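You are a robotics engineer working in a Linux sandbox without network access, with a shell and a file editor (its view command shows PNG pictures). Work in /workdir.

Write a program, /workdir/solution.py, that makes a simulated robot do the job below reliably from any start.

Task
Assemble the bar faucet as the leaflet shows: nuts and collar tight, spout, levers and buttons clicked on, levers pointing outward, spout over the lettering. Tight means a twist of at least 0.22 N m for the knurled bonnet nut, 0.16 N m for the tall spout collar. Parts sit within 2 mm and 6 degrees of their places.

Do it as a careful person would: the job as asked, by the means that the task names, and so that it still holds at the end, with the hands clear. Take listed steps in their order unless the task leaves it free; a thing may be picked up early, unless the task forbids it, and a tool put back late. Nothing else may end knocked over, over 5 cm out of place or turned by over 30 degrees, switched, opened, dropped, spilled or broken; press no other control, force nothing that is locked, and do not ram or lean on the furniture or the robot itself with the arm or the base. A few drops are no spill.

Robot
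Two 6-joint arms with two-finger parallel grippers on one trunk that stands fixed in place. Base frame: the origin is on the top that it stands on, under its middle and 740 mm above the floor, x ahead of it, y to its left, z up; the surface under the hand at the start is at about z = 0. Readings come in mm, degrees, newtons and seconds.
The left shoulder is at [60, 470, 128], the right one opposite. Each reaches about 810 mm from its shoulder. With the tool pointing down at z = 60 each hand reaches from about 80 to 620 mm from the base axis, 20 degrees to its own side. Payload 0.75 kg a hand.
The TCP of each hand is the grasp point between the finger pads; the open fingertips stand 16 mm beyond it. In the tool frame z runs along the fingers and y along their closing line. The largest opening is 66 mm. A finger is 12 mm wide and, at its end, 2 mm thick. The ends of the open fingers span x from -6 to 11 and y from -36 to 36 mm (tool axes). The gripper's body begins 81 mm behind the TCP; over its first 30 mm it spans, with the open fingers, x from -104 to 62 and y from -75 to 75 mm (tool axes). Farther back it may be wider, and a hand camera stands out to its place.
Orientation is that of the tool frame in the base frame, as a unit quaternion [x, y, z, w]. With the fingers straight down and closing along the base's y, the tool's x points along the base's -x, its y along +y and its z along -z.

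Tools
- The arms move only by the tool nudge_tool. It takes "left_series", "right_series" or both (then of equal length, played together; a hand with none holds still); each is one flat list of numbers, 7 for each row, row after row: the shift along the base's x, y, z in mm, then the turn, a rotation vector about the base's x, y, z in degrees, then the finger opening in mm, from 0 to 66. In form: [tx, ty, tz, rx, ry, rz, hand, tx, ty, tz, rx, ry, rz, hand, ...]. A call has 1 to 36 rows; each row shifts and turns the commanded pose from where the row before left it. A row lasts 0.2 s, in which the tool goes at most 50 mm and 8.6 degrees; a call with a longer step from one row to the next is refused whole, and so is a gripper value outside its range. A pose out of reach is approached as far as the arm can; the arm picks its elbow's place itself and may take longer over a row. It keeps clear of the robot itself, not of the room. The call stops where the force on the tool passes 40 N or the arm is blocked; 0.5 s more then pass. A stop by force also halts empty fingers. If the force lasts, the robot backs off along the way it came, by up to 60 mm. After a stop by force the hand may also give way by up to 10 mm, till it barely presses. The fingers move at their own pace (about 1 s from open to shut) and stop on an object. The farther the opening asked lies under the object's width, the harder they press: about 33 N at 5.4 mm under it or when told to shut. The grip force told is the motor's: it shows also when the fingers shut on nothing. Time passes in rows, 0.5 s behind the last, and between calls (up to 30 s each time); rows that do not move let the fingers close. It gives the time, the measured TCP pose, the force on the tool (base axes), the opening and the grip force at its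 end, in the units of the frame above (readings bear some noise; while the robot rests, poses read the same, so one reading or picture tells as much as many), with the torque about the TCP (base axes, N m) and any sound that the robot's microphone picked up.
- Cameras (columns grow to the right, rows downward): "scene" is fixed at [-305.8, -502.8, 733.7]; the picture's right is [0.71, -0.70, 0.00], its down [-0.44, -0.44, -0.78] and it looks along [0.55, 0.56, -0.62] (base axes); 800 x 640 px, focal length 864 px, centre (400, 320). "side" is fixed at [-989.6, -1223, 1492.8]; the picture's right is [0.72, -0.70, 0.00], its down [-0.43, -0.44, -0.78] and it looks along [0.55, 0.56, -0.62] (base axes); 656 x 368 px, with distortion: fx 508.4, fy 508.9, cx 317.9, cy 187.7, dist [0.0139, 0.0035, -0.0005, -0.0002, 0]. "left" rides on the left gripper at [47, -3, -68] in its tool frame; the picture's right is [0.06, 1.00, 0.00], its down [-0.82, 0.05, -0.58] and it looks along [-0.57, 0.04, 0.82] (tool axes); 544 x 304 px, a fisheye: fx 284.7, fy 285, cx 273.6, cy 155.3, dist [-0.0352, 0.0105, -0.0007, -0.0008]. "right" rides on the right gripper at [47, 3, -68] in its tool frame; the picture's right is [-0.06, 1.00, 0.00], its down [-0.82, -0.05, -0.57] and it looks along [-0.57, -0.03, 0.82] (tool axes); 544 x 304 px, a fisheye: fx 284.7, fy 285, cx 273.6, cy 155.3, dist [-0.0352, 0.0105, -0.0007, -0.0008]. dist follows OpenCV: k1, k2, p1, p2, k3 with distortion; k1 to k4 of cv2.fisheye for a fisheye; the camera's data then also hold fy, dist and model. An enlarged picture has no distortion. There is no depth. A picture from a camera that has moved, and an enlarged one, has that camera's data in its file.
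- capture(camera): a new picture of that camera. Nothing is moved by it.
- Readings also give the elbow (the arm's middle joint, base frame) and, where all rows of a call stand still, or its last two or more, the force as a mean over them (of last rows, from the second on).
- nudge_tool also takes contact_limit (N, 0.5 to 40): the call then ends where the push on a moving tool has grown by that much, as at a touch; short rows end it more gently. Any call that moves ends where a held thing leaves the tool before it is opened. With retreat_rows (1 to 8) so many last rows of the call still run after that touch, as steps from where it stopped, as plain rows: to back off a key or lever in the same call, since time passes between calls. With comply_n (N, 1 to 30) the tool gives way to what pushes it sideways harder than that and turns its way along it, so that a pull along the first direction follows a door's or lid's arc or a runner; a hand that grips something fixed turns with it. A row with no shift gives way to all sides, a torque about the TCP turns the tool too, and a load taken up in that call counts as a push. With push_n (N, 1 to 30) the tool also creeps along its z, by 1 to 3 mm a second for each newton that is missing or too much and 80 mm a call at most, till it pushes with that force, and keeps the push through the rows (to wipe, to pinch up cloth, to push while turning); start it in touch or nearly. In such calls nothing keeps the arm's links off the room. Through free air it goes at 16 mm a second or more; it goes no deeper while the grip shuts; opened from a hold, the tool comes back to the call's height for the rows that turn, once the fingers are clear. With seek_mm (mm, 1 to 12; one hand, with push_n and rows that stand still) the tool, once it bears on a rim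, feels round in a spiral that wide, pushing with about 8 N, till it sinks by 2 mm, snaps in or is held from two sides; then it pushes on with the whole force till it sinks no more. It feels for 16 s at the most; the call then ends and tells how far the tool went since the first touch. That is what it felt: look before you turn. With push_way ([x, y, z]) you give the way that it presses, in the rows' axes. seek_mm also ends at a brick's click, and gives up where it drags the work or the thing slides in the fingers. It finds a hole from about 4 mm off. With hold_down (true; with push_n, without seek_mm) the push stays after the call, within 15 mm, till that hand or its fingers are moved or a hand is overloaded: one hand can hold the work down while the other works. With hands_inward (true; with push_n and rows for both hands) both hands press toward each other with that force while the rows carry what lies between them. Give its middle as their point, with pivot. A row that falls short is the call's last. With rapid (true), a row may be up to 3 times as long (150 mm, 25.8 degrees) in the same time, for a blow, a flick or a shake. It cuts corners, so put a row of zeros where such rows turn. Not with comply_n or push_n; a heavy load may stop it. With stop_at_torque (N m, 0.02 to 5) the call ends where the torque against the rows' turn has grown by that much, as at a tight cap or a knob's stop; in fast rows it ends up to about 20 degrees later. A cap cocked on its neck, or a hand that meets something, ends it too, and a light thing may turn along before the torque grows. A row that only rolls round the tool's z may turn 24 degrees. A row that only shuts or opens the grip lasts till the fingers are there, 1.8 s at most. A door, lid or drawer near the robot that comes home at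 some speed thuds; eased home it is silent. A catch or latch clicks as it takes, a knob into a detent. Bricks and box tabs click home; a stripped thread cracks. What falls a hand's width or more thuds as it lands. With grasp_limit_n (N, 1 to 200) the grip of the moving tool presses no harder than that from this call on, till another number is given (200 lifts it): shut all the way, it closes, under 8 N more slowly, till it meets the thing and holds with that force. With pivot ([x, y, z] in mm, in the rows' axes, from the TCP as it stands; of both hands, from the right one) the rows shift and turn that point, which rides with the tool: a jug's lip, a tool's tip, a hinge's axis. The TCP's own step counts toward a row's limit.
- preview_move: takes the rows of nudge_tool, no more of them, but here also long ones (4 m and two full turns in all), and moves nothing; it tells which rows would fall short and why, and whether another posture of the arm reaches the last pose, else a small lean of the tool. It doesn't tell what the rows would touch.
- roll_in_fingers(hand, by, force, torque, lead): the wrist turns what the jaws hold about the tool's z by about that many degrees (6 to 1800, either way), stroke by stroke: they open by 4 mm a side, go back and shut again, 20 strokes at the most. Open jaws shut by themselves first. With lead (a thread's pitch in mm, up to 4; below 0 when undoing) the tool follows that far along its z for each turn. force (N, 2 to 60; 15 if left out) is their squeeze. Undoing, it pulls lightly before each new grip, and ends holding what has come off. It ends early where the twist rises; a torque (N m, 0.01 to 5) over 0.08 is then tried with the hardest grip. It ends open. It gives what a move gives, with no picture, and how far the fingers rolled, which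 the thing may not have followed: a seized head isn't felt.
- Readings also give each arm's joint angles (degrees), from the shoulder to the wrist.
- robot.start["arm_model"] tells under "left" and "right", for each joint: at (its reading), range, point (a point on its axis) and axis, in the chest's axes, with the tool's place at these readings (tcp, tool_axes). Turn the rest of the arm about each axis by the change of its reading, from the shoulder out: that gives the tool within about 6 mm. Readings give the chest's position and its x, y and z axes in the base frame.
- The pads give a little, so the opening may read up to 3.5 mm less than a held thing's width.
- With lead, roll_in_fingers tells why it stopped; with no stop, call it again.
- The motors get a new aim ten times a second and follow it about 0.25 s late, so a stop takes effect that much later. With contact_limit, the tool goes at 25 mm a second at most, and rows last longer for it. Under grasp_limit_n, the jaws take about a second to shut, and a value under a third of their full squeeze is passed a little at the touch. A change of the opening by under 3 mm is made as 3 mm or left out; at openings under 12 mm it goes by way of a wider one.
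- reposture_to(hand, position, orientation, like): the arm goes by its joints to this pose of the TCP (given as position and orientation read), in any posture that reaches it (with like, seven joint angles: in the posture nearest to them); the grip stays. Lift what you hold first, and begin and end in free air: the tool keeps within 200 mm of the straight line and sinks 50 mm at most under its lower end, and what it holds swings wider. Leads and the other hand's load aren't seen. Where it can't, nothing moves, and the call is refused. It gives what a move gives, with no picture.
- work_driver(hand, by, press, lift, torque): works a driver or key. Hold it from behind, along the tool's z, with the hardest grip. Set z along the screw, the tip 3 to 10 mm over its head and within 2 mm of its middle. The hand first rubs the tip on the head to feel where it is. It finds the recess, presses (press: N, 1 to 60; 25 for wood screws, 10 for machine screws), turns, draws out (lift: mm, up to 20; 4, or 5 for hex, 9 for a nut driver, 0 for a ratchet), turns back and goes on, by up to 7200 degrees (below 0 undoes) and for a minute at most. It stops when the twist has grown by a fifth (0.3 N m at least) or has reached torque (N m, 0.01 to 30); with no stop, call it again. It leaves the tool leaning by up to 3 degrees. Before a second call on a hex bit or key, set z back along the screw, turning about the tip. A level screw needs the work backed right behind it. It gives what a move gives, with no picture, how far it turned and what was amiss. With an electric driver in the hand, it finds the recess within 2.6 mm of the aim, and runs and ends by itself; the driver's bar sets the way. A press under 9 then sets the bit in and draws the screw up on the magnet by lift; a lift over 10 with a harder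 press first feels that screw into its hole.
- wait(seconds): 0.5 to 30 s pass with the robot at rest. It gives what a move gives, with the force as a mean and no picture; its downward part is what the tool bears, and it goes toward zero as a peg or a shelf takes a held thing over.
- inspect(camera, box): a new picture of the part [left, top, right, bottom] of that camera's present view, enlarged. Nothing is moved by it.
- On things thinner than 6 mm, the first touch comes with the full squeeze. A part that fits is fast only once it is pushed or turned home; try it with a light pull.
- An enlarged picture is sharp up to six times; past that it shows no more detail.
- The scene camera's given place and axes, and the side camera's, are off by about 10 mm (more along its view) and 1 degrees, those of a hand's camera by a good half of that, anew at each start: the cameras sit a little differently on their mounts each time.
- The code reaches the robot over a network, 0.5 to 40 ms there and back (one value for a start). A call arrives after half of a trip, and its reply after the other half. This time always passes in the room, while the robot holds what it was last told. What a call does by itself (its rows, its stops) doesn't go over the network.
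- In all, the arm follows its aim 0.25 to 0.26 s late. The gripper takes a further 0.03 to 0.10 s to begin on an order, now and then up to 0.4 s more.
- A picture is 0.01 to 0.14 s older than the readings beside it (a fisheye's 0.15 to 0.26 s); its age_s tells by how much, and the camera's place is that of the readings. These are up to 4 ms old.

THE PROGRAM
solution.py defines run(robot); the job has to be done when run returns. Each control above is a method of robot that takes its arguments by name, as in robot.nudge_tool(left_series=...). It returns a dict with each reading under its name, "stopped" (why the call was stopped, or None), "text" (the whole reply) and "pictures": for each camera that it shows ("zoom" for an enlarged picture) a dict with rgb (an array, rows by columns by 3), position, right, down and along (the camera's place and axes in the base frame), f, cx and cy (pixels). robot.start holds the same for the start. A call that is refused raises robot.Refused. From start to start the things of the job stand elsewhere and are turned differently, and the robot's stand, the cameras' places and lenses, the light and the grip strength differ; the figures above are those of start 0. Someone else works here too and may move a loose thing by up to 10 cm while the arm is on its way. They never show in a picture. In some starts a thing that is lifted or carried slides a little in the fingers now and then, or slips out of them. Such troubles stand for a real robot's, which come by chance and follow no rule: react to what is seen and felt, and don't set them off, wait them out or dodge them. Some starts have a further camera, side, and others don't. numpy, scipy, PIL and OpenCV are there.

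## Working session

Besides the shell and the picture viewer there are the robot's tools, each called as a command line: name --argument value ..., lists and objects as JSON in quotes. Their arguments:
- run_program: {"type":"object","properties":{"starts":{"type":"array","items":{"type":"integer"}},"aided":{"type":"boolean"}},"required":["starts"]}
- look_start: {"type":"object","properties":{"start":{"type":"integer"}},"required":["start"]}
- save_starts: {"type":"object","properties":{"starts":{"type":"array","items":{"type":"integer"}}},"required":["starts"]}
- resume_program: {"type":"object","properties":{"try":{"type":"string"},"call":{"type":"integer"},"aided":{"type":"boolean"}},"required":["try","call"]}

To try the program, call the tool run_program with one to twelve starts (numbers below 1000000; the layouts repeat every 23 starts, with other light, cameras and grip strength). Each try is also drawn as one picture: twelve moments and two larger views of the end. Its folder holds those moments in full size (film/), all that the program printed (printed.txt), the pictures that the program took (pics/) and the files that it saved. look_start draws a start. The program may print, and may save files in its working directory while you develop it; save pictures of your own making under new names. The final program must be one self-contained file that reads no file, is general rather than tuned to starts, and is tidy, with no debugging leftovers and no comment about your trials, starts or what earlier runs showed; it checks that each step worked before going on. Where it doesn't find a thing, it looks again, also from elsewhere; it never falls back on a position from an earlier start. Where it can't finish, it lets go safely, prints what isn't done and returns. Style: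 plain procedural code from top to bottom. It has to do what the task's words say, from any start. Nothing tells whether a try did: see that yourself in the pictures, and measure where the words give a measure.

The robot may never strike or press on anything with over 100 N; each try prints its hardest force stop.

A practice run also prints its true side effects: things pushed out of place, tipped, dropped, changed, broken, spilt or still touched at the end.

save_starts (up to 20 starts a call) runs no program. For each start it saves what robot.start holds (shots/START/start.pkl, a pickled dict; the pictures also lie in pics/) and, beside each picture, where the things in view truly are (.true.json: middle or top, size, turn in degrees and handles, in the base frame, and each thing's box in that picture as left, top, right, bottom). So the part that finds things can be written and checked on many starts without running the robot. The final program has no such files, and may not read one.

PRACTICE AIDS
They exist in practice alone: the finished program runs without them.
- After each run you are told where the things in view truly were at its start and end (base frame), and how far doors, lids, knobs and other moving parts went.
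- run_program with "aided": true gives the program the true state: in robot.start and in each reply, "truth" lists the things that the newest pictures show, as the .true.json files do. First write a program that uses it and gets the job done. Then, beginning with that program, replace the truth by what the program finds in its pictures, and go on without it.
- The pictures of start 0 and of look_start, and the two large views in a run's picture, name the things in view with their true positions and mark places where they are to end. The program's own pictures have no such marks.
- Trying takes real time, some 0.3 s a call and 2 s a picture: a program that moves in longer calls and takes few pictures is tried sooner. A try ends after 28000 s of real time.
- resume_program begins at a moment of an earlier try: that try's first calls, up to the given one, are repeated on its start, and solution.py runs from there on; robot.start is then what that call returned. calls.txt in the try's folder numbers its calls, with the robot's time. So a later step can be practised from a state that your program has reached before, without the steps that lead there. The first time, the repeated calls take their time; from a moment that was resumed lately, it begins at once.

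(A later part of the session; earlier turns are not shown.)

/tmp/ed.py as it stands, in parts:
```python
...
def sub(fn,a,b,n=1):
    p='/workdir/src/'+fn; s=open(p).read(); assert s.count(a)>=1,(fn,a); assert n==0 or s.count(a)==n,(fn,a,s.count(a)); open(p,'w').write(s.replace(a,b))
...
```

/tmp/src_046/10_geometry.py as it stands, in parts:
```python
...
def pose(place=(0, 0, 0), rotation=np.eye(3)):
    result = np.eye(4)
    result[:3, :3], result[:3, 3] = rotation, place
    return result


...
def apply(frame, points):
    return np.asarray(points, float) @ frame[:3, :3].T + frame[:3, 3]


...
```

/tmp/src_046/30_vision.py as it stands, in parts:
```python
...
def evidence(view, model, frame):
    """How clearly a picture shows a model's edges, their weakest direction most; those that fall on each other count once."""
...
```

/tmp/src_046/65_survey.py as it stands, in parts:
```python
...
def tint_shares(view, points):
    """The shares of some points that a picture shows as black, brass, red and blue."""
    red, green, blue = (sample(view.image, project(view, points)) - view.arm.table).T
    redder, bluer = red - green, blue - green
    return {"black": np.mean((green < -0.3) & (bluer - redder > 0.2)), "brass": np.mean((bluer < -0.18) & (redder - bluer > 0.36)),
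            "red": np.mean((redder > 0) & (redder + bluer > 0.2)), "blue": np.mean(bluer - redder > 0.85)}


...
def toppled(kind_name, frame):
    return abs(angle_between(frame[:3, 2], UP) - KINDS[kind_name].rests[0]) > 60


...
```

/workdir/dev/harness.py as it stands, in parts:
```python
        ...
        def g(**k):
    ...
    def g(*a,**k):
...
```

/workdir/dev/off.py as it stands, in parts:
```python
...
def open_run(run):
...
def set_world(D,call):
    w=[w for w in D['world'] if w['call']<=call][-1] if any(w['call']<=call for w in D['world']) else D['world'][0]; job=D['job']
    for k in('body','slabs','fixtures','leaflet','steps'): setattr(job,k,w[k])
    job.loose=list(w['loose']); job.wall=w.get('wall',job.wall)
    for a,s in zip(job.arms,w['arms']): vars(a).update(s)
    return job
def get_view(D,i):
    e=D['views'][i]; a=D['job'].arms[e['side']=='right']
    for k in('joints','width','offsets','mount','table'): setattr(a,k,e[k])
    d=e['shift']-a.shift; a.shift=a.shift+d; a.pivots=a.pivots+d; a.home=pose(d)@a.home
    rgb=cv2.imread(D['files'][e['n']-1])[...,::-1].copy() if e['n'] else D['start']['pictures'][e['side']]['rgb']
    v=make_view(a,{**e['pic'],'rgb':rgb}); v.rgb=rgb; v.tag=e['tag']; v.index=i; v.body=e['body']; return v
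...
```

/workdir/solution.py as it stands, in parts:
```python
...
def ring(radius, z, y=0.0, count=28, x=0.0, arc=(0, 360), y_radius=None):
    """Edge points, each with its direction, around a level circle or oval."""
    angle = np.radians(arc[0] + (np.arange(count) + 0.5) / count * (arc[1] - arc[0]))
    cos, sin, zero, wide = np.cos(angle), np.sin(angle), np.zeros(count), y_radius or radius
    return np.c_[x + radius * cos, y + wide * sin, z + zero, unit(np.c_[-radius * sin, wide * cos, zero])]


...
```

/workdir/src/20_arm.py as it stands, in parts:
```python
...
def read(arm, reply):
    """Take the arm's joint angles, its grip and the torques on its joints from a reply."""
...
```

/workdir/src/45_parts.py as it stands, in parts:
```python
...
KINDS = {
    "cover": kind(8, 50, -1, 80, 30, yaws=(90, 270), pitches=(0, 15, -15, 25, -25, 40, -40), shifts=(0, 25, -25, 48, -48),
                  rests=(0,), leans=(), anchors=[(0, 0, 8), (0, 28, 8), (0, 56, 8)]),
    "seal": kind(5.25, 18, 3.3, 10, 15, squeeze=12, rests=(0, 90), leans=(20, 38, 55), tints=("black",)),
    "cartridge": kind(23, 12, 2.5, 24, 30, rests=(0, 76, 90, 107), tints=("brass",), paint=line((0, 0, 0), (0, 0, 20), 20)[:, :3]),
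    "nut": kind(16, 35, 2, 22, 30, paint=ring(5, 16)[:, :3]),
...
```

```bash
cd /workdir && cat > /tmp/a9.py <<'E'
exec(open('dev/off.py').read())
import collections
from multiprocessing import Pool
def one(d):
    D=open_run(d[5:]); by=collections.defaultdict(list); out=[]
    for f in D['fits']:
        if f['found'] and f.get('name') in KINDS and f['tag'].endswith('identify'): by[f['views'][-1]].append(f)
    for i,fs in by.items():
        lying=[f for f in fs if f['name'] in('seal','button') and toppled(f['name'],f['found'].pose) and f['found'].score>0.3]
        if not lying: continue
        set_world(D,D['views'][i]['call']); v=get_view(D,i)
        def merit(f):
            spec=KINDS[f['name']]; sh=tint_shares(v,apply(f['found'].pose,spec.paint)); t=max(spec.tints or ("brass","red","blue"),key=sh.get)
            return -1 if (sh[t]>spec.painted)!=bool(spec.tints) else evidence(v,f['model'],f['found'].pose)-0.5*(180 in spec.rests and toppled(f['name'],f['found'].pose))
        m,f=max(((merit(f),f) for f in lying),key=lambda x:x[0])
        if m>1.0:
            o=max([(merit(g),g['name']) for g in fs if not any(g is x for x in lying)],default=(0,None))
            out.append((f['name'],round(float(m),2),round(float(o[0]),2),o[1],d[-3:],i,f['found'].pose[:3,3].round().tolist()))
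    return out
with Pool(2) as P: res=sum(P.map(one,sorted(glob.glob('runs/04[045]_start*')),1),[])
print(len(res))
for r in sorted(res,key=lambda r:-r[1]):
    if r[1]+0.45>max(r[2],1.7)-0.15: print(r)
E
time python /tmp/a9.py
```

```text
16
('seal', 1.6, 2.13, 'seal', '300', 82, [218.0, 143.0, 8.0])
real	0m6.585s
user	0m10.166s
sys	0m0.739s
```

```bash
cd /workdir; ls; wc -l src/*.py; cat src/65_survey.py
```

```text
dev
lg
m0.png
m1.png
m2.png
ma.png
mb.png
mc.png
md.png
mk
pics
runs
shots
solution.py
src
start0
tr
    25 src/00_head.py
    59 src/10_geometry.py
   230 src/20_arm.py
   306 src/30_vision.py
    35 src/40_models.py
    98 src/45_parts.py
   136 src/50_calibrate.py
   140 src/60_plan.py
   312 src/65_survey.py
   320 src/70_handle.py
   373 src/80_mount.py
   140 src/90_run.py
  2174 total

# ---------------------------------------------------------------- surveying the table

BOARD_TOP = 10.0
BOARD_HALF = np.array([125.0, 110.0])
LEAFLET_HALF = np.array([20.0, 210.0])
LEAFLET_LEAN = 0.47
# The block that holds the spout: its place on the board, its half width and its top.
HOLDER = np.array([85.0, 70.0])
HOLDER_HALF = np.array([22.0, 22.0])
HOLDER_TOP = 54.0
HOLDER_TO_WALL = 942.0
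BASE_PLATE_HALF = np.array([98.0, 41.0])
# Radius, first and last bearing of a sweep, and the hand's yaw against the bearing.
SWEEPS = [(360, 10, -80, -90), (400, -2, -90, 90), (320, 4, -86, -60)]
# The merit above which a reading of a part is not doubted.
SURE = 2.2
POST = make_model([ring(55, 60)], [post(55, 0, 120)])
ARM_BASE = make_model([ring(75, 90), ring(96, 12, count=100)], [post(75, 20, 90)])


def sweep_poses(arm, variant):
    """Tool poses along an arc around the arm's base from which its camera sees all that the arm can reach."""
    radius, first, last, yaw = SWEEPS[variant % len(SWEEPS)]
    return [pose((*(arm.pivots[0] + radius * about("z", bearing)[:, 0])[:2], 255), about("z", bearing + yaw * arm.outward) @ DOWN)
            for bearing in np.linspace(first, last, 8) * arm.outward]


def mosaic(views, height):
    """The pictures laid out on one level plane, as colours relative to the table's."""
    total, weights = 0, 1e-3
    for view in views:
        image, seen = top_view(view, height)
        weight = (seen * np.exp(-((CELLS - view.pose[:2, 3]) ** 2).sum(2) / 170 ** 2))[..., None]
        total, weights = total + weight * (image - view.arm.table), weights + weight
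    return total / weights


def rectangle(half, step=6.0):
    corners = np.c_[half * [[1, 1], [-1, 1], [-1, -1], [1, -1], [1, 1]], np.zeros(5)]
    return np.vstack([line(first, second, int(np.linalg.norm(second - first) / step)) for first, second in zip(corners, corners[1:])])


def table_colour(views):
    colours = []
    for view in views:
        image, seen = top_view(view, 0)
        colours.append(image[seen & (np.linalg.norm(CELLS - view.pose[:2, 3], axis=2) < 220)])
    colours = np.vstack(colours)
    return np.median(colours[colours[:, 1] < np.percentile(colours[:, 1], 60)], 0)


def map_furnishings(job, views):
    """Find the leaflet and the two boards; gives the boards."""
    image = mosaic(views, 0)
    stand = best_rectangle(np.clip(image[..., 2] - image[..., 0], 0, 0.3) * (image[..., 2] > 0.2), LEAFLET_HALF, 14, range(-30, 31))
    job.leaflet = stand @ pose((-LEAFLET_HALF[0], 0, 0))
    lightness = np.clip(mosaic(views, BOARD_TOP)[..., 1], 0, 0.35) * on_open_table(job, np.insert(CELLS, 2, 0, 2))
    boards = []
    for side in (1, -1):
        guess = best_rectangle(lightness * (side * (CELLS[..., 1] - job.body[1, 3]) > 100), BOARD_HALF, 12, range(-90, 90, 2))
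        guess = raised(guess, BOARD_TOP)
        found = refine(views, make_model([rectangle(BOARD_HALF)]), guess, guess, spread(2, 0.01, 0.01, 1))
        if found and found.score > 0.25:
            boards.append(Record(pose=found.pose, half=BOARD_HALF))
    sheet = [(LEAFLET_LEAN * z, y, z) for y in range(-214, 215, 8) for z in range(0, 275, 8)]
    feet = [pose(arm.pivots[0] * [1, 1, 0]) for arm in job.arms]
    job.fixtures = [apply(job.leaflet, sheet), surface(POST, pose())] + [surface(ARM_BASE, frame) for frame in feet]
    job.slabs = boards + [Record(pose=raised(frame, BOARD_TOP) @ pose(rotation=about("z", yaw)), half=BASE_PLATE_HALF)
                          for frame in feet for yaw in range(0, 180, 45)]
    return boards


def on_open_table(job, places):
    """Which places are clear of the leaflet, the post, the arms' bases and the table's ends."""
    depth, side = np.moveaxis(apply(inverse(job.leaflet), places)[..., :2], -1, 0)
    result = ((depth < -3) | (abs(side) > 215)) & (np.hypot(places[..., 0], places[..., 1]) > 65)
    result &= abs(places[..., 1]) < 550
    for arm in job.arms:
        result &= np.linalg.norm(places[..., :2] - arm.pivots[0][:2], axis=-1) > 100
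    return result


def find_spout(job, views, boards):
    """Look for the spout in its holder, which stands near a corner of one of the boards."""
    for yaw in (0, 40, -40, 80, -80, 120, -120, 180):
        fits = []
        for board, corner in product(boards, product((1, -1), repeat=2)):
            holder = board.pose @ pose((*HOLDER * corner, HOLDER_TOP - BOARD_TOP))
            guess = pose(holder[:3, 3], about("z", yaw))
            near = sorted(views, key=lambda view: len(edges_in_picture(view, MODELS["spout"], guess)[0]))[-3:]
            found = fit(near, MODELS["spout"], guess, spread(2.5, 1, 3, 12))
            if found and found.count > 100:
                fits.append((found.score, found.pose, holder))
        score, frame, holder = max(fits, key=lambda found: found[0], default=(0, None, None))
        if score > 0.25:
            job.slabs.append(Record(pose=holder, half=HOLDER_HALF))
            job.loose.append(make_part("spout", frame, merit=np.inf))
            job.wall = np.clip(holder[1, 3] + HOLDER_TO_WALL, NEAREST_WALL, SIDE_LIMIT)
            return


def busy_places(job, view):
    """Places where a picture shows edges in all directions that nothing known accounts for, busiest first."""
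    known = apply(inverse(view.pose), obstacles(job).data)
    known = known[known[:, 2] > 30]
    mask = cv2.dilate(view.mask, np.ones((5, 5)))
    for pixel, distance in zip(to_pixels(view, known), np.linalg.norm(known, axis=1)):
        cv2.circle(mask, (int(pixel[0]), int(pixel[1])), int(5 * view.focal[0] / distance), 255, -1)
    image, seen = top_view(Record(**{**vars(view), "mask": mask}), 18)
    seen = cv2.erode(np.uint8(seen & (np.linalg.norm(CELLS - view.pose[:2, 3], axis=2) < 0.8 * view.pose[2, 3])), np.ones((3, 3)))
    across, down = (cv2.Sobel(image, -1, order, 1 - order) * seen[..., None] for order in (1, 0))
    strength = np.sqrt((across ** 2 + down ** 2).sum(2))
    weight = np.clip(strength - 0.35, 0, 0.8) / (strength ** 2 + 1e-6)
    first, second, mixed = (cv2.GaussianBlur((one * other).sum(2) * weight, (0, 0), 4)
                            for one, other in ((across, across), (down, down), (across, down)))
    busy = (first + second) / 2 - np.hypot((first - second) / 2, mixed)
    peaks = (busy == cv2.dilate(busy, np.ones((15, 15)))) & (busy > 0.1)
    places = np.insert(CELLS[peaks][np.argsort(-busy[peaks])], 2, 18, 1)
    return places[on_open_table(job, places)]


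def tint_shares(view, points):
    """The shares of some points that a picture shows as black, brass, red and blue."""
    red, green, blue = (sample(view.image, project(view, points)) - view.arm.table).T
    redder, bluer = red - green, blue - green
    return {"black": np.mean((green < -0.3) & (bluer - redder > 0.2)), "brass": np.mean((bluer < -0.18) & (redder - bluer > 0.36)),
            "red": np.mean((redder > 0) & (redder + bluer > 0.2)), "blue": np.mean(bluer - redder > 0.85)}


def downhill(job, place, reach):
    """The way in which the floor steps down around a place; zero where it is level."""
    ways = ring(1, 0, count=24)[:, :3]
    heights = floor_at(job, place + ways * reach)
    return unit((heights.mean() - heights) @ ways)


def settled(job, kind_name, frame, eye):
    """The pose, moved along the line of sight until the part rests on the floor."""
    for _ in range(2):
        points = apply(frame, SKINS[kind_name])
        sight = frame[:3, 3] - eye
        frame = pose(sight / sight[2] * (floor_at(job, points) - points[:, 2]).max()) @ frame
    return frame


def resting_ways(job, kind_name, place):
    """The rotations in which a part may have come to rest: on one of its faces, or leaning on a step."""
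    spec = KINDS[kind_name]
    slope = np.cross(UP, downhill(job, place, spec.reach + 6))
    leans = [(0, rest) for rest in spec.rests] + [(lean, spec.rests[0]) for lean in spec.leans if slope.any()]
    return [turn(slope * lean * DEGREE) @ about("z", yaw) @ about("y", spec.droop * bool(rest % 180)) @ about("x", rest)
            for lean, rest in leans for yaw in (range(0, 360, spec.fineness) if rest % 180 or spec.yaws is not ANY_WAY else [0])]


def slide_into_place(view, kind_name, frame, reach):
    """Slide a part's outline over the picture; gives how well it matches at best, and the pose for that."""
    points, pixels, normals, _ = edges_in_picture(view, MODELS[kind_name], frame)
    if len(points) < 25:
        return -np.inf, frame
    some = np.linspace(0, len(points) - 1, 50).astype(int)
    scale = project(view, frame[:3, 3] + np.eye(3)[:2]) - project(view, frame[:3, 3])
    shifts = np.mgrid[-reach:reach:1.3, -reach:reach:1.3].reshape(2, -1).T
    nearness = closeness(view, np.float32(pixels[some]) + np.float32(shifts @ scale)[:, None], normals[some], abs(scale).max())
    return (nearness.max() - 0.3) * len(points) ** 0.5, pose((*shifts[nearness.argmax()], 0)) @ frame


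def on_level_ground(job, part):
    return not downhill(job, middle_of(part), KINDS[part.kind].reach + 4).any()


def toppled(kind_name, frame):
    return abs(angle_between(frame[:3, 2], UP) - KINDS[kind_name].rests[0]) > 60


def reading(view, kind_name, guess, covariance):
    """The part of this kind that a picture shows near a guess, if its edges and its colour bear that out."""
    spec, found = KINDS[kind_name], fit([view], MODELS[kind_name], guess, covariance)
    if found is None:
        return None
    shares = tint_shares(view, apply(found.pose, spec.paint))
    tint = max(spec.tints or ("brass", "red", "blue"), key=shares.get)
    if (shares[tint] > spec.painted) != bool(spec.tints):
        return None
    merit = evidence(view, MODELS[kind_name], found.pose) - 0.5 * (180 in spec.rests and toppled(kind_name, found.pose))
    return make_part(kind_name, found.pose, tint if len(spec.tints) > 1 else None, merit)


def readings_as(job, view, place, kind_name):
    """The likeliest ways in which a picture shows a part of one kind at a place."""
    spec, eye = KINDS[kind_name], view.pose[:3, 3]
    around = tint_shares(view, place + np.insert(np.mgrid[-24:25:2, -24:25:2].reshape(2, -1).T, 2, 0, 1))
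    if spec.tints and max(around[tint] for tint in spec.tints) < 0.012:
        return []
    guesses = [slide_into_place(view, kind_name, settled(job, kind_name, pose(place, rotation) @ pose(-np.array(anchor)), eye), 17)
               for rotation in resting_ways(job, kind_name, place) for anchor in spec.anchors]
    guesses.sort(key=lambda guess: -guess[0])
    readings = []
    for merit, guess in guesses[:3] + [guess for guess in guesses[3:] if not toppled(kind_name, guess[1])][:1]:
        part = make_part(kind_name, settled(job, kind_name, guess, eye))
        if merit > 0.5:
            doubt = spread(1.5, 1, 1 if abs(guess[2, 2]) > 0.99 else 3, 5) if on_level_ground(job, part) else spread(2, 4, 7, 5)
            readings.append(reading(view, kind_name, part.pose, doubt))
    return readings


def identify(job, view, place, expected=None):
    """The part that a picture shows at a place, or None. The spout is looked for only when it is missing."""
    names = [name for name in KINDS if name != "spout" or not any(part.kind == name for part in job.loose)]
    readings = [found for name in names for found in readings_as(job, view, place, name)]
    again = expected and reading(view, expected.kind, expected.pose, spread(3, 1.5, 2, 4))
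    best = max(filter(None, [again, *readings]), key=lambda found: found.merit, default=None)
    return best if best and best.merit > (1.4 if again and best.kind == again.kind else 1.7) else None


def forget(job, part):
    job.loose = [other for other in job.loose if other is not part]


def lose(job, part, complaint):
    """Strike off a part that is not where it was thought to be, so that it is looked for around there."""
    forget(job, part)
    job.lost_at = middle_of(part)
    need(False, complaint)


def note(job, part):
    """Add a part to the loose ones, unless a surer reading already fills its place."""
    skin = cKDTree(apply(part.pose, SKINS[part.kind]))
    rivals = [other for other in job.loose if np.percentile(skin.query(apply(other.pose, SKINS[other.kind]))[0], 25) < 4]
    if all(other.merit < part.merit for other in rivals):
        for other in rivals:
            forget(job, other)
        job.loose.append(part)


def scan(arm):
    """Look more closely at whatever in the camera's view is not yet known, and note the parts among it."""
    job, view, tried = arm.job, look(arm), []
    for _ in range(12):
        places = [place for place in busy_places(job, view) if all(np.linalg.norm(place - other) > 16 for other in tried)]
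        if not places:
            break
        tried.append(places[0])
        part = identify(job, look(arm, places[0], 60), places[0])
        if part:
            note(job, part)


def survey(job):
    """Go over the whole table twice: for the boards, the leaflet and the spout, and then for the other parts."""
    views = []
    for arm in job.arms:
        make_way_for(arm)
        arm.opening = WIDE_OPEN
        for goal in sweep_poses(arm, job.surveys):
            travel(arm, goal)
            views.append(look(arm))
        arm.table = table_colour([view for view in views if view.arm is arm])
    job.loose = []
    find_spout(job, views, map_furnishings(job, views))
    for arm in job.arms[::-1]:
        make_way_for(arm)
        for goal in sweep_poses(arm, job.surveys)[::-1]:
            travel(arm, goal)
            scan(arm)
    job.surveys += 1


def alike(things, like):
    return [thing for thing in things if (thing.kind, thing.colour) == (like.kind, like.colour)]


def candidates(job, spot):
    """The loose parts that would do for a spot, the surest and nearest first."""
    side = apply(job.body, (0, 4 * spot.y, 0))
    return sorted(alike(job.loose, spot), key=lambda part: (part.merit < SURE, np.linalg.norm(middle_of(part) - side)))


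def wanted(job, like):
    """How many parts of this kind and colour are still to be mounted."""
    return sum(not spot.on for spot in alike(job.steps, like))


def weed(job):
    """Drop the doubtful readings of parts that the kit does not hold that many of."""
    for part in sorted(job.loose, key=lambda part: part.merit):
        if part.merit < SURE + 0.3 and len(alike(job.loose, part)) > wanted(job, part):
            forget(job, part)


def look_around(job, place, yaw):
    arm = nearest_arm(job, place)
    make_way_for(arm)
    arm.opening = WIDE_OPEN
    travel(arm, viewpoint(arm, place * [1, 1, 0] + 36 * UP, 255, yaw))
    scan(arm)


def find(job, spot):
    """The parts for a spot; a missing one is looked for around where it was lost, then all over the table."""
    lost_at, job.lost_at = job.lost_at, None
    for yaw in RANDOM.uniform(-45, 45) + np.array([0, 120, -120, 60, -60]):
        if lost_at is not None and sum(part.merit > SURE for part in candidates(job, spot)) < wanted(job, spot):
            look_around(job, lost_at, yaw)
    if not candidates(job, spot):
        survey(job)
    weed(job)
    # A part that was brought to its spot and is nowhere else may be there after all.
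    spot.on = spot.seat is not None and not candidates(job, spot)
    need(candidates(job, spot), f"no {spot.kind} is to be seen")
    return candidates(job, spot)
```

```bash
cd /workdir; cat src/45_parts.py; cat mk; cat dev/lint.py
```

```text
def turned_model(rings, posts, rods=()):
    """A round part about z, from its rings (radius, z) and its solid lengths (radius, low, high)."""
    return make_model([ring(radius, z, count=int(12 + 1.3 * radius)) for radius, z in rings],
                      [post(*length) for length in posts] + list(rods))


def cover_model():
    edges = [ring(14.1, 8, y * PORT_SPACING) for y in (-1, 0, 1)]
    for radius, z in ((25, 8), (25, -8)):
        edges += [ring(radius, z, 55 * side, 20, arc=(0, 180 * side)) for side in (-1, 1)]
        edges += [line((radius * side, -55, z), (radius * side, 55, z), 24) for side in (-1, 1)]
    return make_model(edges, [post(24.5, -8, 7.9, y, False) for y in np.linspace(-55, 55, 12)])


def spout_model():
    """Origin on the stem's axis under the flange; the outlet lies toward -x."""
    arch = [(42.5 * (np.cos(angle) - 1), 0, 87.5 + 42.5 * np.sin(angle)) for angle in np.linspace(0, np.pi, 11)]
    tube = [(0, 0, 5), *arch, (-85, 0, 80)]
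    return make_model([ring(10.8, 0), ring(10.8, 2.1), ring(7.5, 4.8), ring(8.7, 80.7, x=-85), ring(8.7, 66.7, x=-85)],
                      [rod(start, end, 6.8) for start, end in zip(tube, tube[1:])]
                      + [rod((-85, 0, 66.7), (-85, 0, 80.7), 8.7), post(10.8, 0, 2.1), post(7.5, -44, 0)])


MODELS = {
    "cover": cover_model(),
    "seal": turned_model([(2.9, 5.3), (8.05, 5.3), (9, 4.2), (9, -4.5)], [(9, -4.5, 4.2), (8, 4, 5.3, 0, False)]),
    "cartridge": turned_model([(2.8, 23), (4, 21.8), (4, 6.7), (6.2, 6), (6.2, -6), (12.5, -6), (12.5, -8.3), (9.1, -22.1), (8, -23)],
                              [(4, 6.7, 21.8), (6.2, -6, 6), (12.5, -8.3, -6), (9.1, -22.1, -8.3)]),
    "nut": turned_model([(6.9, 16), (16.8, 16), (17.6, 3.5), (17.5, -15.8)], [(17.5, -15.8, 3.5), (16.9, 3.5, 16, 0, False)]),
    "collar": turned_model([(9, 22), (14.7, 22), (17.4, 19.1), (17.4, -1), (17.4, -4.2), (17.2, -22), (15.1, -22)],
                           [(17.4, -22, 19.1), (14.7, 19, 22, 0, False)]),
    "lever": turned_model([(8.1, 12.8), (9.1, 14), (13.6, 14), (14, 9.4), (14, 2.7), (14, -13.8)], [(14, -13.8, 13.3)],
                          [rod((13, 0, -4), (29, 0, -1), 4.6), rod((29, 0, -1), (61.5, 0, 7), 4.3)]),
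    "button": turned_model([(8, 4.7), (8, -4.7)], [(8, -4.7, 4.7)]),
    "spout": spout_model(),
}

SKINS = {name: surface(model, pose()) for name, model in MODELS.items()}
ANY_WAY = range(0, 360, 15)


def kind(half, width, hold, reach, slant, **particulars):
    """How a part is found and handled.

    half: half its height; width and hold: its width and the height where it is pinched; reach: how far it reaches out from
    its middle; slant: the most that the fingers may slant against its axis while it is mounted. yaws, pitches and shifts
    span its grips. rests, leans and droop are the angles at which it may lie, fineness the step in which its yaw is
    searched, anchors its striking spots, and paint the points of which the share painted shows one of its tints.
    """
    usual = dict(squeeze=200, yaws=ANY_WAY, pitches=(0, 15, -15, 30, -30, 45, -45), shifts=(0,), pinch=np.array([3.3, 0, 12]),
                 middle=(0, 0, 0), rests=(0, 90, 180), leans=(12, 25), droop=0, fineness=15, anchors=[(0, 0, 0)],
                 tints=(), paint=ring(5, 0)[:, :3], painted=0.4)
    return Record(half=half, width=width, hold=hold, reach=reach, slant=slant, **{**usual, **particulars})


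KINDS = {
    "cover": kind(8, 50, -1, 80, 30, yaws=(90, 270), pitches=(0, 15, -15, 25, -25, 40, -40), shifts=(0, 25, -25, 48, -48),
                  rests=(0,), leans=(), anchors=[(0, 0, 8), (0, 28, 8), (0, 56, 8)]),
    "seal": kind(5.25, 18, 3.3, 10, 15, squeeze=12, rests=(0, 90), leans=(20, 38, 55), tints=("black",)),
    "cartridge": kind(23, 12, 2.5, 24, 30, rests=(0, 76, 90, 107), tints=("brass",), paint=line((0, 0, 0), (0, 0, 20), 20)[:, :3]),
    "nut": kind(16, 35, 2, 22, 30, paint=ring(5, 16)[:, :3]),
    "collar": kind(22, 35, 10, 26, 45, pitches=(0, 35, -35, 45, -45, 55, -55), rests=(90, 0, 180)),
    "lever": kind(14, 28, 0, 42, 15, yaws=(-40, -20, 0, 20, 40, 140, 160, 180, 200, 220), middle=(22, 0, 0), rests=(0, 90, 180, 270),
                  leans=(20,), droop=9, tints=("red", "blue"), paint=np.vstack([ring(4, 9), ring(14, 6)])[:, :3], painted=0.1),
    "button": kind(5.5, 16, 3.5, 10, 15, squeeze=20, rests=(0, 90), leans=(20, 38, 55), tints=("red", "blue")),
    "spout": kind(44, 14, 18, 80, 60, yaws=(*range(30, 106, 15), *range(255, 331, 15)), pitches=(48, 54), middle=(-42, 0, 65),
                  rests=(90, 270), leans=(), fineness=6, anchors=[(0, 0, 0), (0, 0, -40), (-85, 0, 73)]),
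}


def make_part(kind_name, frame, colour=None, merit=4.0):
    """A part with its pose, how surely it was seen, where it was picked up and how it lies in the hand."""
    return Record(kind=kind_name, colour=colour, pose=frame, merit=merit, home=frame, in_hand=None, fitted=False)


def middle_of(part):
    return apply(part.pose, KINDS[part.kind].middle)


def make_spot(kind_name, port, entry, release, height, colour=None, yaws=ANY_WAY, rim=-np.inf):
    """A place on the tap body, with the part's height over the ports where it starts to go on, is let go, and ends,
    and the height of a rim that stops the fingertips."""
    return Record(kind=kind_name, y=port * PORT_SPACING, entry=entry, release=release, height=height, colour=colour, yaws=yaws,
                  rim=rim, name=f"the {colour + ' ' if colour else ''}{kind_name} at the {('middle', 'hot', 'cold')[port]} port",
                  seat=None, on=False, turned=0, presses=0, retaken=0, tight=False, done=False)


def leaflet_steps():
    sides = ((1, "red"), (-1, "blue"))
    return ([make_spot("cover", 0, 8, -28, -28, yaws=(0, 180), rim=BLOCK_TOP + 2)]
            + [make_spot("seal", port, 5.25, 1.5, -21, rim=0) for port in (1, 0, -1)]
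            + [make_spot("cartridge", port, 23, 8, 8) for port, _ in sides]
            + [make_spot("nut", port, 47, 2.5, -2) for port, _ in sides]
            + [make_spot("collar", 0, 22, 8.9, 4.4)]
            + [make_spot("lever", port, 45, 30.5, 29, colour, (90 * port,)) for port, colour in sides]
            + [make_spot("button", port, 48.5, 45.5, 44, colour, rim=43) for port, colour in sides]
            + [make_spot("spout", 0, 70.4, 28, 27.4, yaws=(0,))])
#!/bin/bash
# ./mk [experiment file]: build solution.py with the dev harness
cd /workdir; cat src/*.py dev/harness.py $1 > solution.py; python -c "import ast;ast.parse(open('solution.py').read())"
import ast,sys,builtins,re
src=open(sys.argv[1]).read(); t=ast.parse(src)
top=set()
for n in t.body:
    if isinstance(n,ast.FunctionDef): assert n.name not in top,n.name; top.add(n.name)
    elif isinstance(n,ast.Assign):
        for x in ast.walk(n.targets[0]):
            if isinstance(x,ast.Name): top.add(x.id)
    elif isinstance(n,(ast.Import,ast.ImportFrom)):
        for a in n.names: top.add(a.asname or a.name)
loads={x.id for x in ast.walk(t) if isinstance(x,ast.Name) and isinstance(x.ctx,ast.Load)}
print('unused top',top-loads)
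for f in t.body:
    if isinstance(f,ast.FunctionDef):
        st={x.id for x in ast.walk(f) if isinstance(x,ast.Name) and isinstance(x.ctx,ast.Store)}|{x.arg for x in ast.walk(f) if isinstance(x,ast.arg)}|{x.name for x in ast.walk(f) if isinstance(x,(ast.FunctionDef,ast.ExceptHandler)) and x is not f}
        ld={x.id for x in ast.walk(f) if isinstance(x,ast.Name) and isinstance(x.ctx,ast.Load)}
        if st-ld-{'_'}: print(f.name,'unused',st-ld-{'_'})
        if ld-st-top-set(dir(builtins)): print(f.name,'UNDEFINED',ld-st-top-set(dir(builtins)))
        if st&top: print(f.name,'shadows',st&top)
attrs_set={k.arg for x in ast.walk(t) if isinstance(x,ast.Call) and getattr(x.func,'id','') in('Record','dict') for k in x.keywords}|{x.attr for x in ast.walk(t) if isinstance(x,ast.Attribute) and isinstance(x.ctx,ast.Store)}
attrs_ld={x.attr for x in ast.walk(t) if isinstance(x,ast.Attribute) and isinstance(x.ctx,ast.Load)}
print('attrs never read',attrs_set-attrs_ld)
print('long lines',[(i+1,len(l)) for i,l in enumerate(src.split('\n')) if len(l)>135])
```

```bash
cd /workdir; cp -r src /tmp/src_048pre; python - <<'E'
import sys; sys.path.insert(0,'dev')
from ed import *
sub('65_survey.py','''- 0.5 * (180 in spec.rests and toppled(kind_name, found.pose))''','''+ spec.credit * toppled(kind_name, found.pose)''')
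sub('45_parts.py','''    searched, anchors its striking spots, and paint the points of which the share painted shows one of its tints.
''','''    searched, anchors its striking spots, and paint the points of which the share painted shows one of its tints.
    credit is added to the merit of a reading that shows the part toppled.
''')
sub('45_parts.py','''tints=(), paint=ring(5, 0)[:, :3], painted=0.4)''','''tints=(), paint=ring(5, 0)[:, :3], painted=0.4, credit=0)''')
sub('45_parts.py','''leans=(20, 38, 55), tints=("black",))''','''leans=(20, 38, 55), tints=("black",), credit=0.4)''')
sub('45_parts.py','''paint=ring(5, 16)[:, :3])''','''paint=ring(5, 16)[:, :3], credit=-0.5)''')
sub('45_parts.py','''rests=(90, 0, 180))''','''rests=(90, 0, 180), credit=-0.5)''')
sub('45_parts.py','''[:, :3], painted=0.1)''','''[:, :3], painted=0.1,
                  credit=-0.5)''')
sub('45_parts.py','''leans=(20, 38, 55), tints=("red", "blue"))''','''leans=(20, 38, 55), tints=("red", "blue"), credit=0.4)''')
E
diff -r /tmp/src_048pre src; cat src/*.py > /tmp/clean.py; python dev/lint.py /tmp/clean.py; ./mk; tail -5 solution.py; cat dev/harness.py
```

```text
diff -r /tmp/src_048pre/45_parts.py src/45_parts.py
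49a50
>     credit is added to the merit of a reading that shows the part toppled.
53c54
<                  tints=(), paint=ring(5, 0)[:, :3], painted=0.4)
---
>                  tints=(), paint=ring(5, 0)[:, :3], painted=0.4, credit=0)
60c61
<     "seal": kind(5.25, 18, 3.3, 10, 15, squeeze=12, rests=(0, 90), leans=(20, 38, 55), tints=("black",)),
---
>     "seal": kind(5.25, 18, 3.3, 10, 15, squeeze=12, rests=(0, 90), leans=(20, 38, 55), tints=("black",), credit=0.4),
62,63c63,64
<     "nut": kind(16, 35, 2, 22, 30, paint=ring(5, 16)[:, :3]),
<     "collar": kind(22, 35, 10, 26, 45, pitches=(0, 35, -35, 45, -45, 55, -55), rests=(90, 0, 180)),
---
>     "nut": kind(16, 35, 2, 22, 30, paint=ring(5, 16)[:, :3], credit=-0.5),
>     "collar": kind(22, 35, 10, 26, 45, pitches=(0, 35, -35, 45, -45, 55, -55), rests=(90, 0, 180), credit=-0.5),
65,66c66,68
<                   leans=(20,), droop=9, tints=("red", "blue"), paint=np.vstack([ring(4, 9), ring(14, 6)])[:, :3], painted=0.1),
<     "button": kind(5.5, 16, 3.5, 10, 15, squeeze=20, rests=(0, 90), leans=(20, 38, 55), tints=("red", "blue")),
---
>                   leans=(20,), droop=9, tints=("red", "blue"), paint=np.vstack([ring(4, 9), ring(14, 6)])[:, :3], painted=0.1,
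>                   credit=-0.5),
>     "button": kind(5.5, 16, 3.5, 10, 15, squeeze=20, rests=(0, 90), leans=(20, 38, 55), tints=("red", "blue"), credit=0.4),
diff -r /tmp/src_048pre/65_survey.py src/65_survey.py
185c185
<     merit = evidence(view, MODELS[kind_name], found.pose) - 0.5 * (180 in spec.rests and toppled(kind_name, found.pose))
---
>     merit = evidence(view, MODELS[kind_name], found.pose) + spec.credit * toppled(kind_name, found.pose)
unused top {'run'}
attrs never read {None}
long lines [(1459, 144)]
    try: (globals().get('experiment') or _run)(_spy(robot))
    except (Exception,KeyboardInterrupt): print(traceback.format_exc()[-300:])
    finally:
        if LOG.job: _rec('world',tag='end',call=LOG.calls,**_world(LOG.job))
        print('calls',LOG.calls,'pics',LOG.pics,'real %.0f'%(_time.time()-LOG.t0),'cpu %.0f'%_time.process_time())

# ======== dev harness
import pickle, time as _time, os, traceback
LOG=Record(calls=0,views=0,pics=0,stack=[],t0=_time.time(),reply=None,out=open('log.txt','w'),rec=open('log.pkl','wb'),job=None,step='')
np.set_printoptions(precision=1,suppress=True,linewidth=200)
_plain=('left_','right_','time_s','chest','head pan','left joints','right joints','stops so')
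def say(*a): print('#%d v%d'%(LOG.calls,LOG.views),' '*len(LOG.stack),*a,file=LOG.out,flush=True)
def _rec(kind,**d): pickle.dump((kind,d),LOG.rec); LOG.rec.flush()
def _tag(): return LOG.step+':'+'/'.join(LOG.stack[-2:])
def _spy(robot):
    def wrap(name):
        f=getattr(robot,name)
        def g(**k):
            r=f(**k); LOG.calls+=1
            if name in('capture','inspect'): LOG.pics+=1
            elif name!='preview_move':
                LOG.reply=r
                odd=[l for l in r['text'].split('\n') if l and not l.startswith(_plain+('hardest press',))]
                if odd: say('!!',' | '.join(odd).replace('; the commanded pose is now the measured one','')[:200])
                _rec('move',call=LOG.calls,tag=_tag(),args={a:b for a,b in k.items()},reply={a:b for a,b in r.items() if a not in('pictures','text')})
            return r
        return g
    return Record(start=robot.start,Refused=robot.Refused,**{n:wrap(n) for n in('nudge_tool','capture','inspect','preview_move','roll_in_fingers','wait','reposture_to')})
_make_view=make_view
def make_view(arm,picture):
    v=_make_view(arm,picture); v.index=LOG.views; LOG.views+=1
    _rec('view',tag=_tag(),call=LOG.calls,n=LOG.pics,side=arm.side,width=arm.width,joints=arm.joints,offsets=arm.offsets,mount=arm.mount,shift=arm.shift,table=arm.table,body=arm.job.body,pic={k:x for k,x in picture.items() if k!='rgb'})
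    return v
_fit=fit
def _mname(model): return next((k for k,m in MODELS.items() if m is model),'BARE' if model is BARE_BODY else None)
def fit(views,model,guess,cov,*a,**k):
    t=_time.process_time(); f=_fit(views,model,guess,cov,*a,**k)
    _rec('fit',tag=_tag(),views=[v.index for v in views],model=_mname(model) or model,guess=guess,cov=cov,found=f,cpu=_time.process_time()-t)
    if LOG.stack and LOG.stack[-1] not in('identify','find_spout','examine','calibrate'):
        say('fit',_mname(model) or 'asm',f and '%.2f n%d moved %s'%(f.score,f.count,twist_between(guess,f.pose)/np.repeat([1,DEGREE],3)))
    return f
def _pose(P): return '%s tilt %.0f yaw %.0f'%(P[:3,3],angle_between(P[:3,2],UP),np.degrees(np.arctan2(P[1,0],P[0,0])))
def _brief(x):
    if isinstance(x,Record):
        if hasattr(x,'side'): return x.side
        if hasattr(x,'entry'): return '<%s %d>'%(x.kind,round(x.y/50))
        if hasattr(x,'kind'): return '(%s %s %s m%.1f)'%(x.colour or '',x.kind,_pose(x.pose),getattr(x,'merit',0))
        if hasattr(x,'opening'): return 'grip %s sl%d open %d'%(x.pose[:3,3],x.slant,x.opening)
        if hasattr(x,'grip'): return 'plan %s cost %.0f slant %.0f place %s'%(x.arm.side,getattr(x,'cost',-1),x.grip.slant,x.place is not None and _pose(x.place))
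        return ''
    if isinstance(x,np.ndarray): return _pose(x) if x.shape==(4,4) else str(x) if x.size<7 else ''
    if isinstance(x,(list,tuple)): return '['+' '.join(_brief(y) for y in x[:6])+']'
    return '%.1f'%x if isinstance(x,float) else str(x)
def _world(job): return dict(wall=job.wall,body=job.body,loose=[Record(**vars(p)) for p in job.loose],slabs=job.slabs,fixtures=job.fixtures,leaflet=getattr(job,'leaflet',None),steps=job.steps,
    arms=[{k:v for k,v in vars(a).items() if k not in('job','lens')} for a in job.arms])
def _trace(name,after=None,enter=True):
    f=globals().get(name)
    if f is None: return
    def g(*a,**k):
        if name=='carry_out': LOG.step='%s%d'%(a[1].kind[:4],round(a[1].y/50))
        if name in('set_up','carry_out'): LOG.job=a[0]
        if name in('carry_out','plan_for','recover','finish'): _rec('world',tag=_tag()+'>'+name,call=LOG.calls,**_world(LOG.job))
        if enter: say(name,*map(_brief,a))
        LOG.stack.append(name); t=_time.process_time()
        try: r=f(*a,**k)
        finally: LOG.stack.pop()
        if after: say('->',name,after(r,*a),'cpu %.1f'%(_time.process_time()-t))
        return r
    globals()[name]=g
def _arm(arm): return 'w %.1f tq %s'%(arm.width,arm.torques)
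for _n in 'set_up carry_out fetch lift put_on_anew turn_straight set_down put_on bring_over leave_on check screw_down click_on take_again recover regain_body finish put_away free_hand stand_over push_in turn_over'.split(): _trace(_n)
_res=lambda r,*a:_brief(r)
_trace('calibrate',_res); _trace('find_spout',lambda r,job,*a:_brief(job.loose)+' boards '+' '.join(_pose(s.pose) for s in a[1]))
_trace('survey',lambda r,job:''.join('\n      '+_brief(p) for p in sorted(job.loose,key=lambda p:p.kind)))
_trace('scan',enter=False); _trace('identify',lambda r,job,view,place,*a:'at %s %s'%(place[:2],_brief(r)),False)
_trace('examine',_res); _trace('plan_for',_res,False); _trace('find',lambda r,*a:len(r),False)
_trace('take_hold',lambda r,arm,*a:_arm(arm)); _trace('watch_spout',lambda r,arm:'%s %s z %s at %s'%(r,arm.held.in_hand[:3,3],arm.held.in_hand[:3,2]*10,_pose(held_at(arm))),False); _trace('sight_held',lambda r,arm:'%s %s z %s'%(r,arm.held.in_hand[:3,3],arm.held.in_hand[:3,2]*10),False)
_trace('sight_through_cover',lambda r,arm:_pose(arm.job.body),False); _trace('sight_part',enter=False); _trace('sight_body',lambda r,arm:_pose(arm.job.body),False)
_trace('bring_over',lambda r,arm,spot:_pose(held_at(arm)),False)
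_trace('sink',lambda r,arm,*a:str(r)+' '+_pose(held_at(arm))+' '+_arm(arm),False)
_trace('stroke',lambda r,arm,spot:'%s turned %.0f'%(r,spot.turned),False); _trace('press_home',lambda r,arm:'%s tip %s'%(arm.job.clicked,apply(inverse(arm.job.body)@tool_pose(arm),FINGERTIP)),False)
_trace('check_part',_res,False); _trace('check_seal',_res,False)
_route=route
def route(arm,end):
    path=_route(arm,end); tree,hand=obstacles(arm.job),hand_balls(max(arm.width,arm.opening),arm.held)
    r=[min(clearance(arm,tree,j,hand)) for j in [arm.joints+arm.offsets]+path]
    if min(r)<min(r[0],r[-1],8)-3: say('tight route %.0f %.0f %.0f'%(r[0],min(r),r[-1]))
    return path
def succeeds(n,*a): return any(_once(*a) for _ in range(n))
def _once(action,*arguments):
    try: action(*arguments)
    except Exception as trouble:
        say('TROUBLE',traceback.format_exc() if not isinstance(trouble,RuntimeError) else '%s @ %s'%(trouble,'/'.join(f.name for f in traceback.extract_tb(trouble.__traceback__) if f.name not in('g','need','_once'))))
        print('#%d %s: %s'%(LOG.calls,LOG.step,repr(trouble) if not isinstance(trouble,RuntimeError) else trouble)); LOG.troubles=getattr(LOG,'troubles',0)+1
        if LOG.troubles>globals().get('MAX_TROUBLES',14): raise KeyboardInterrupt
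        return False
    return True
_run=run
def run(robot):
    _rec('start',start=robot.start)
    try: (globals().get('experiment') or _run)(_spy(robot))
    except (Exception,KeyboardInterrupt): print(traceback.format_exc()[-300:])
    finally:
        if LOG.job: _rec('world',tag='end',call=LOG.calls,**_world(LOG.job))
        print('calls',LOG.calls,'pics',LOG.pics,'real %.0f'%(_time.time()-LOG.t0),'cpu %.0f'%_time.process_time())
```

```bash
cd /workdir; sed -n 1459p /tmp/clean.py; grep -n "$(sed -n 1459p /tmp/clean.py | cut -c9-60 | sed 's/[][]/./g')" src/*.py
```

```text
        return level, [(side * pitch, hold) for pitch, hold in ((40, 9), (50, 9), (70, 11), (90, 12), (110, 12), (125, 13)) for side in (1, -1)]
```

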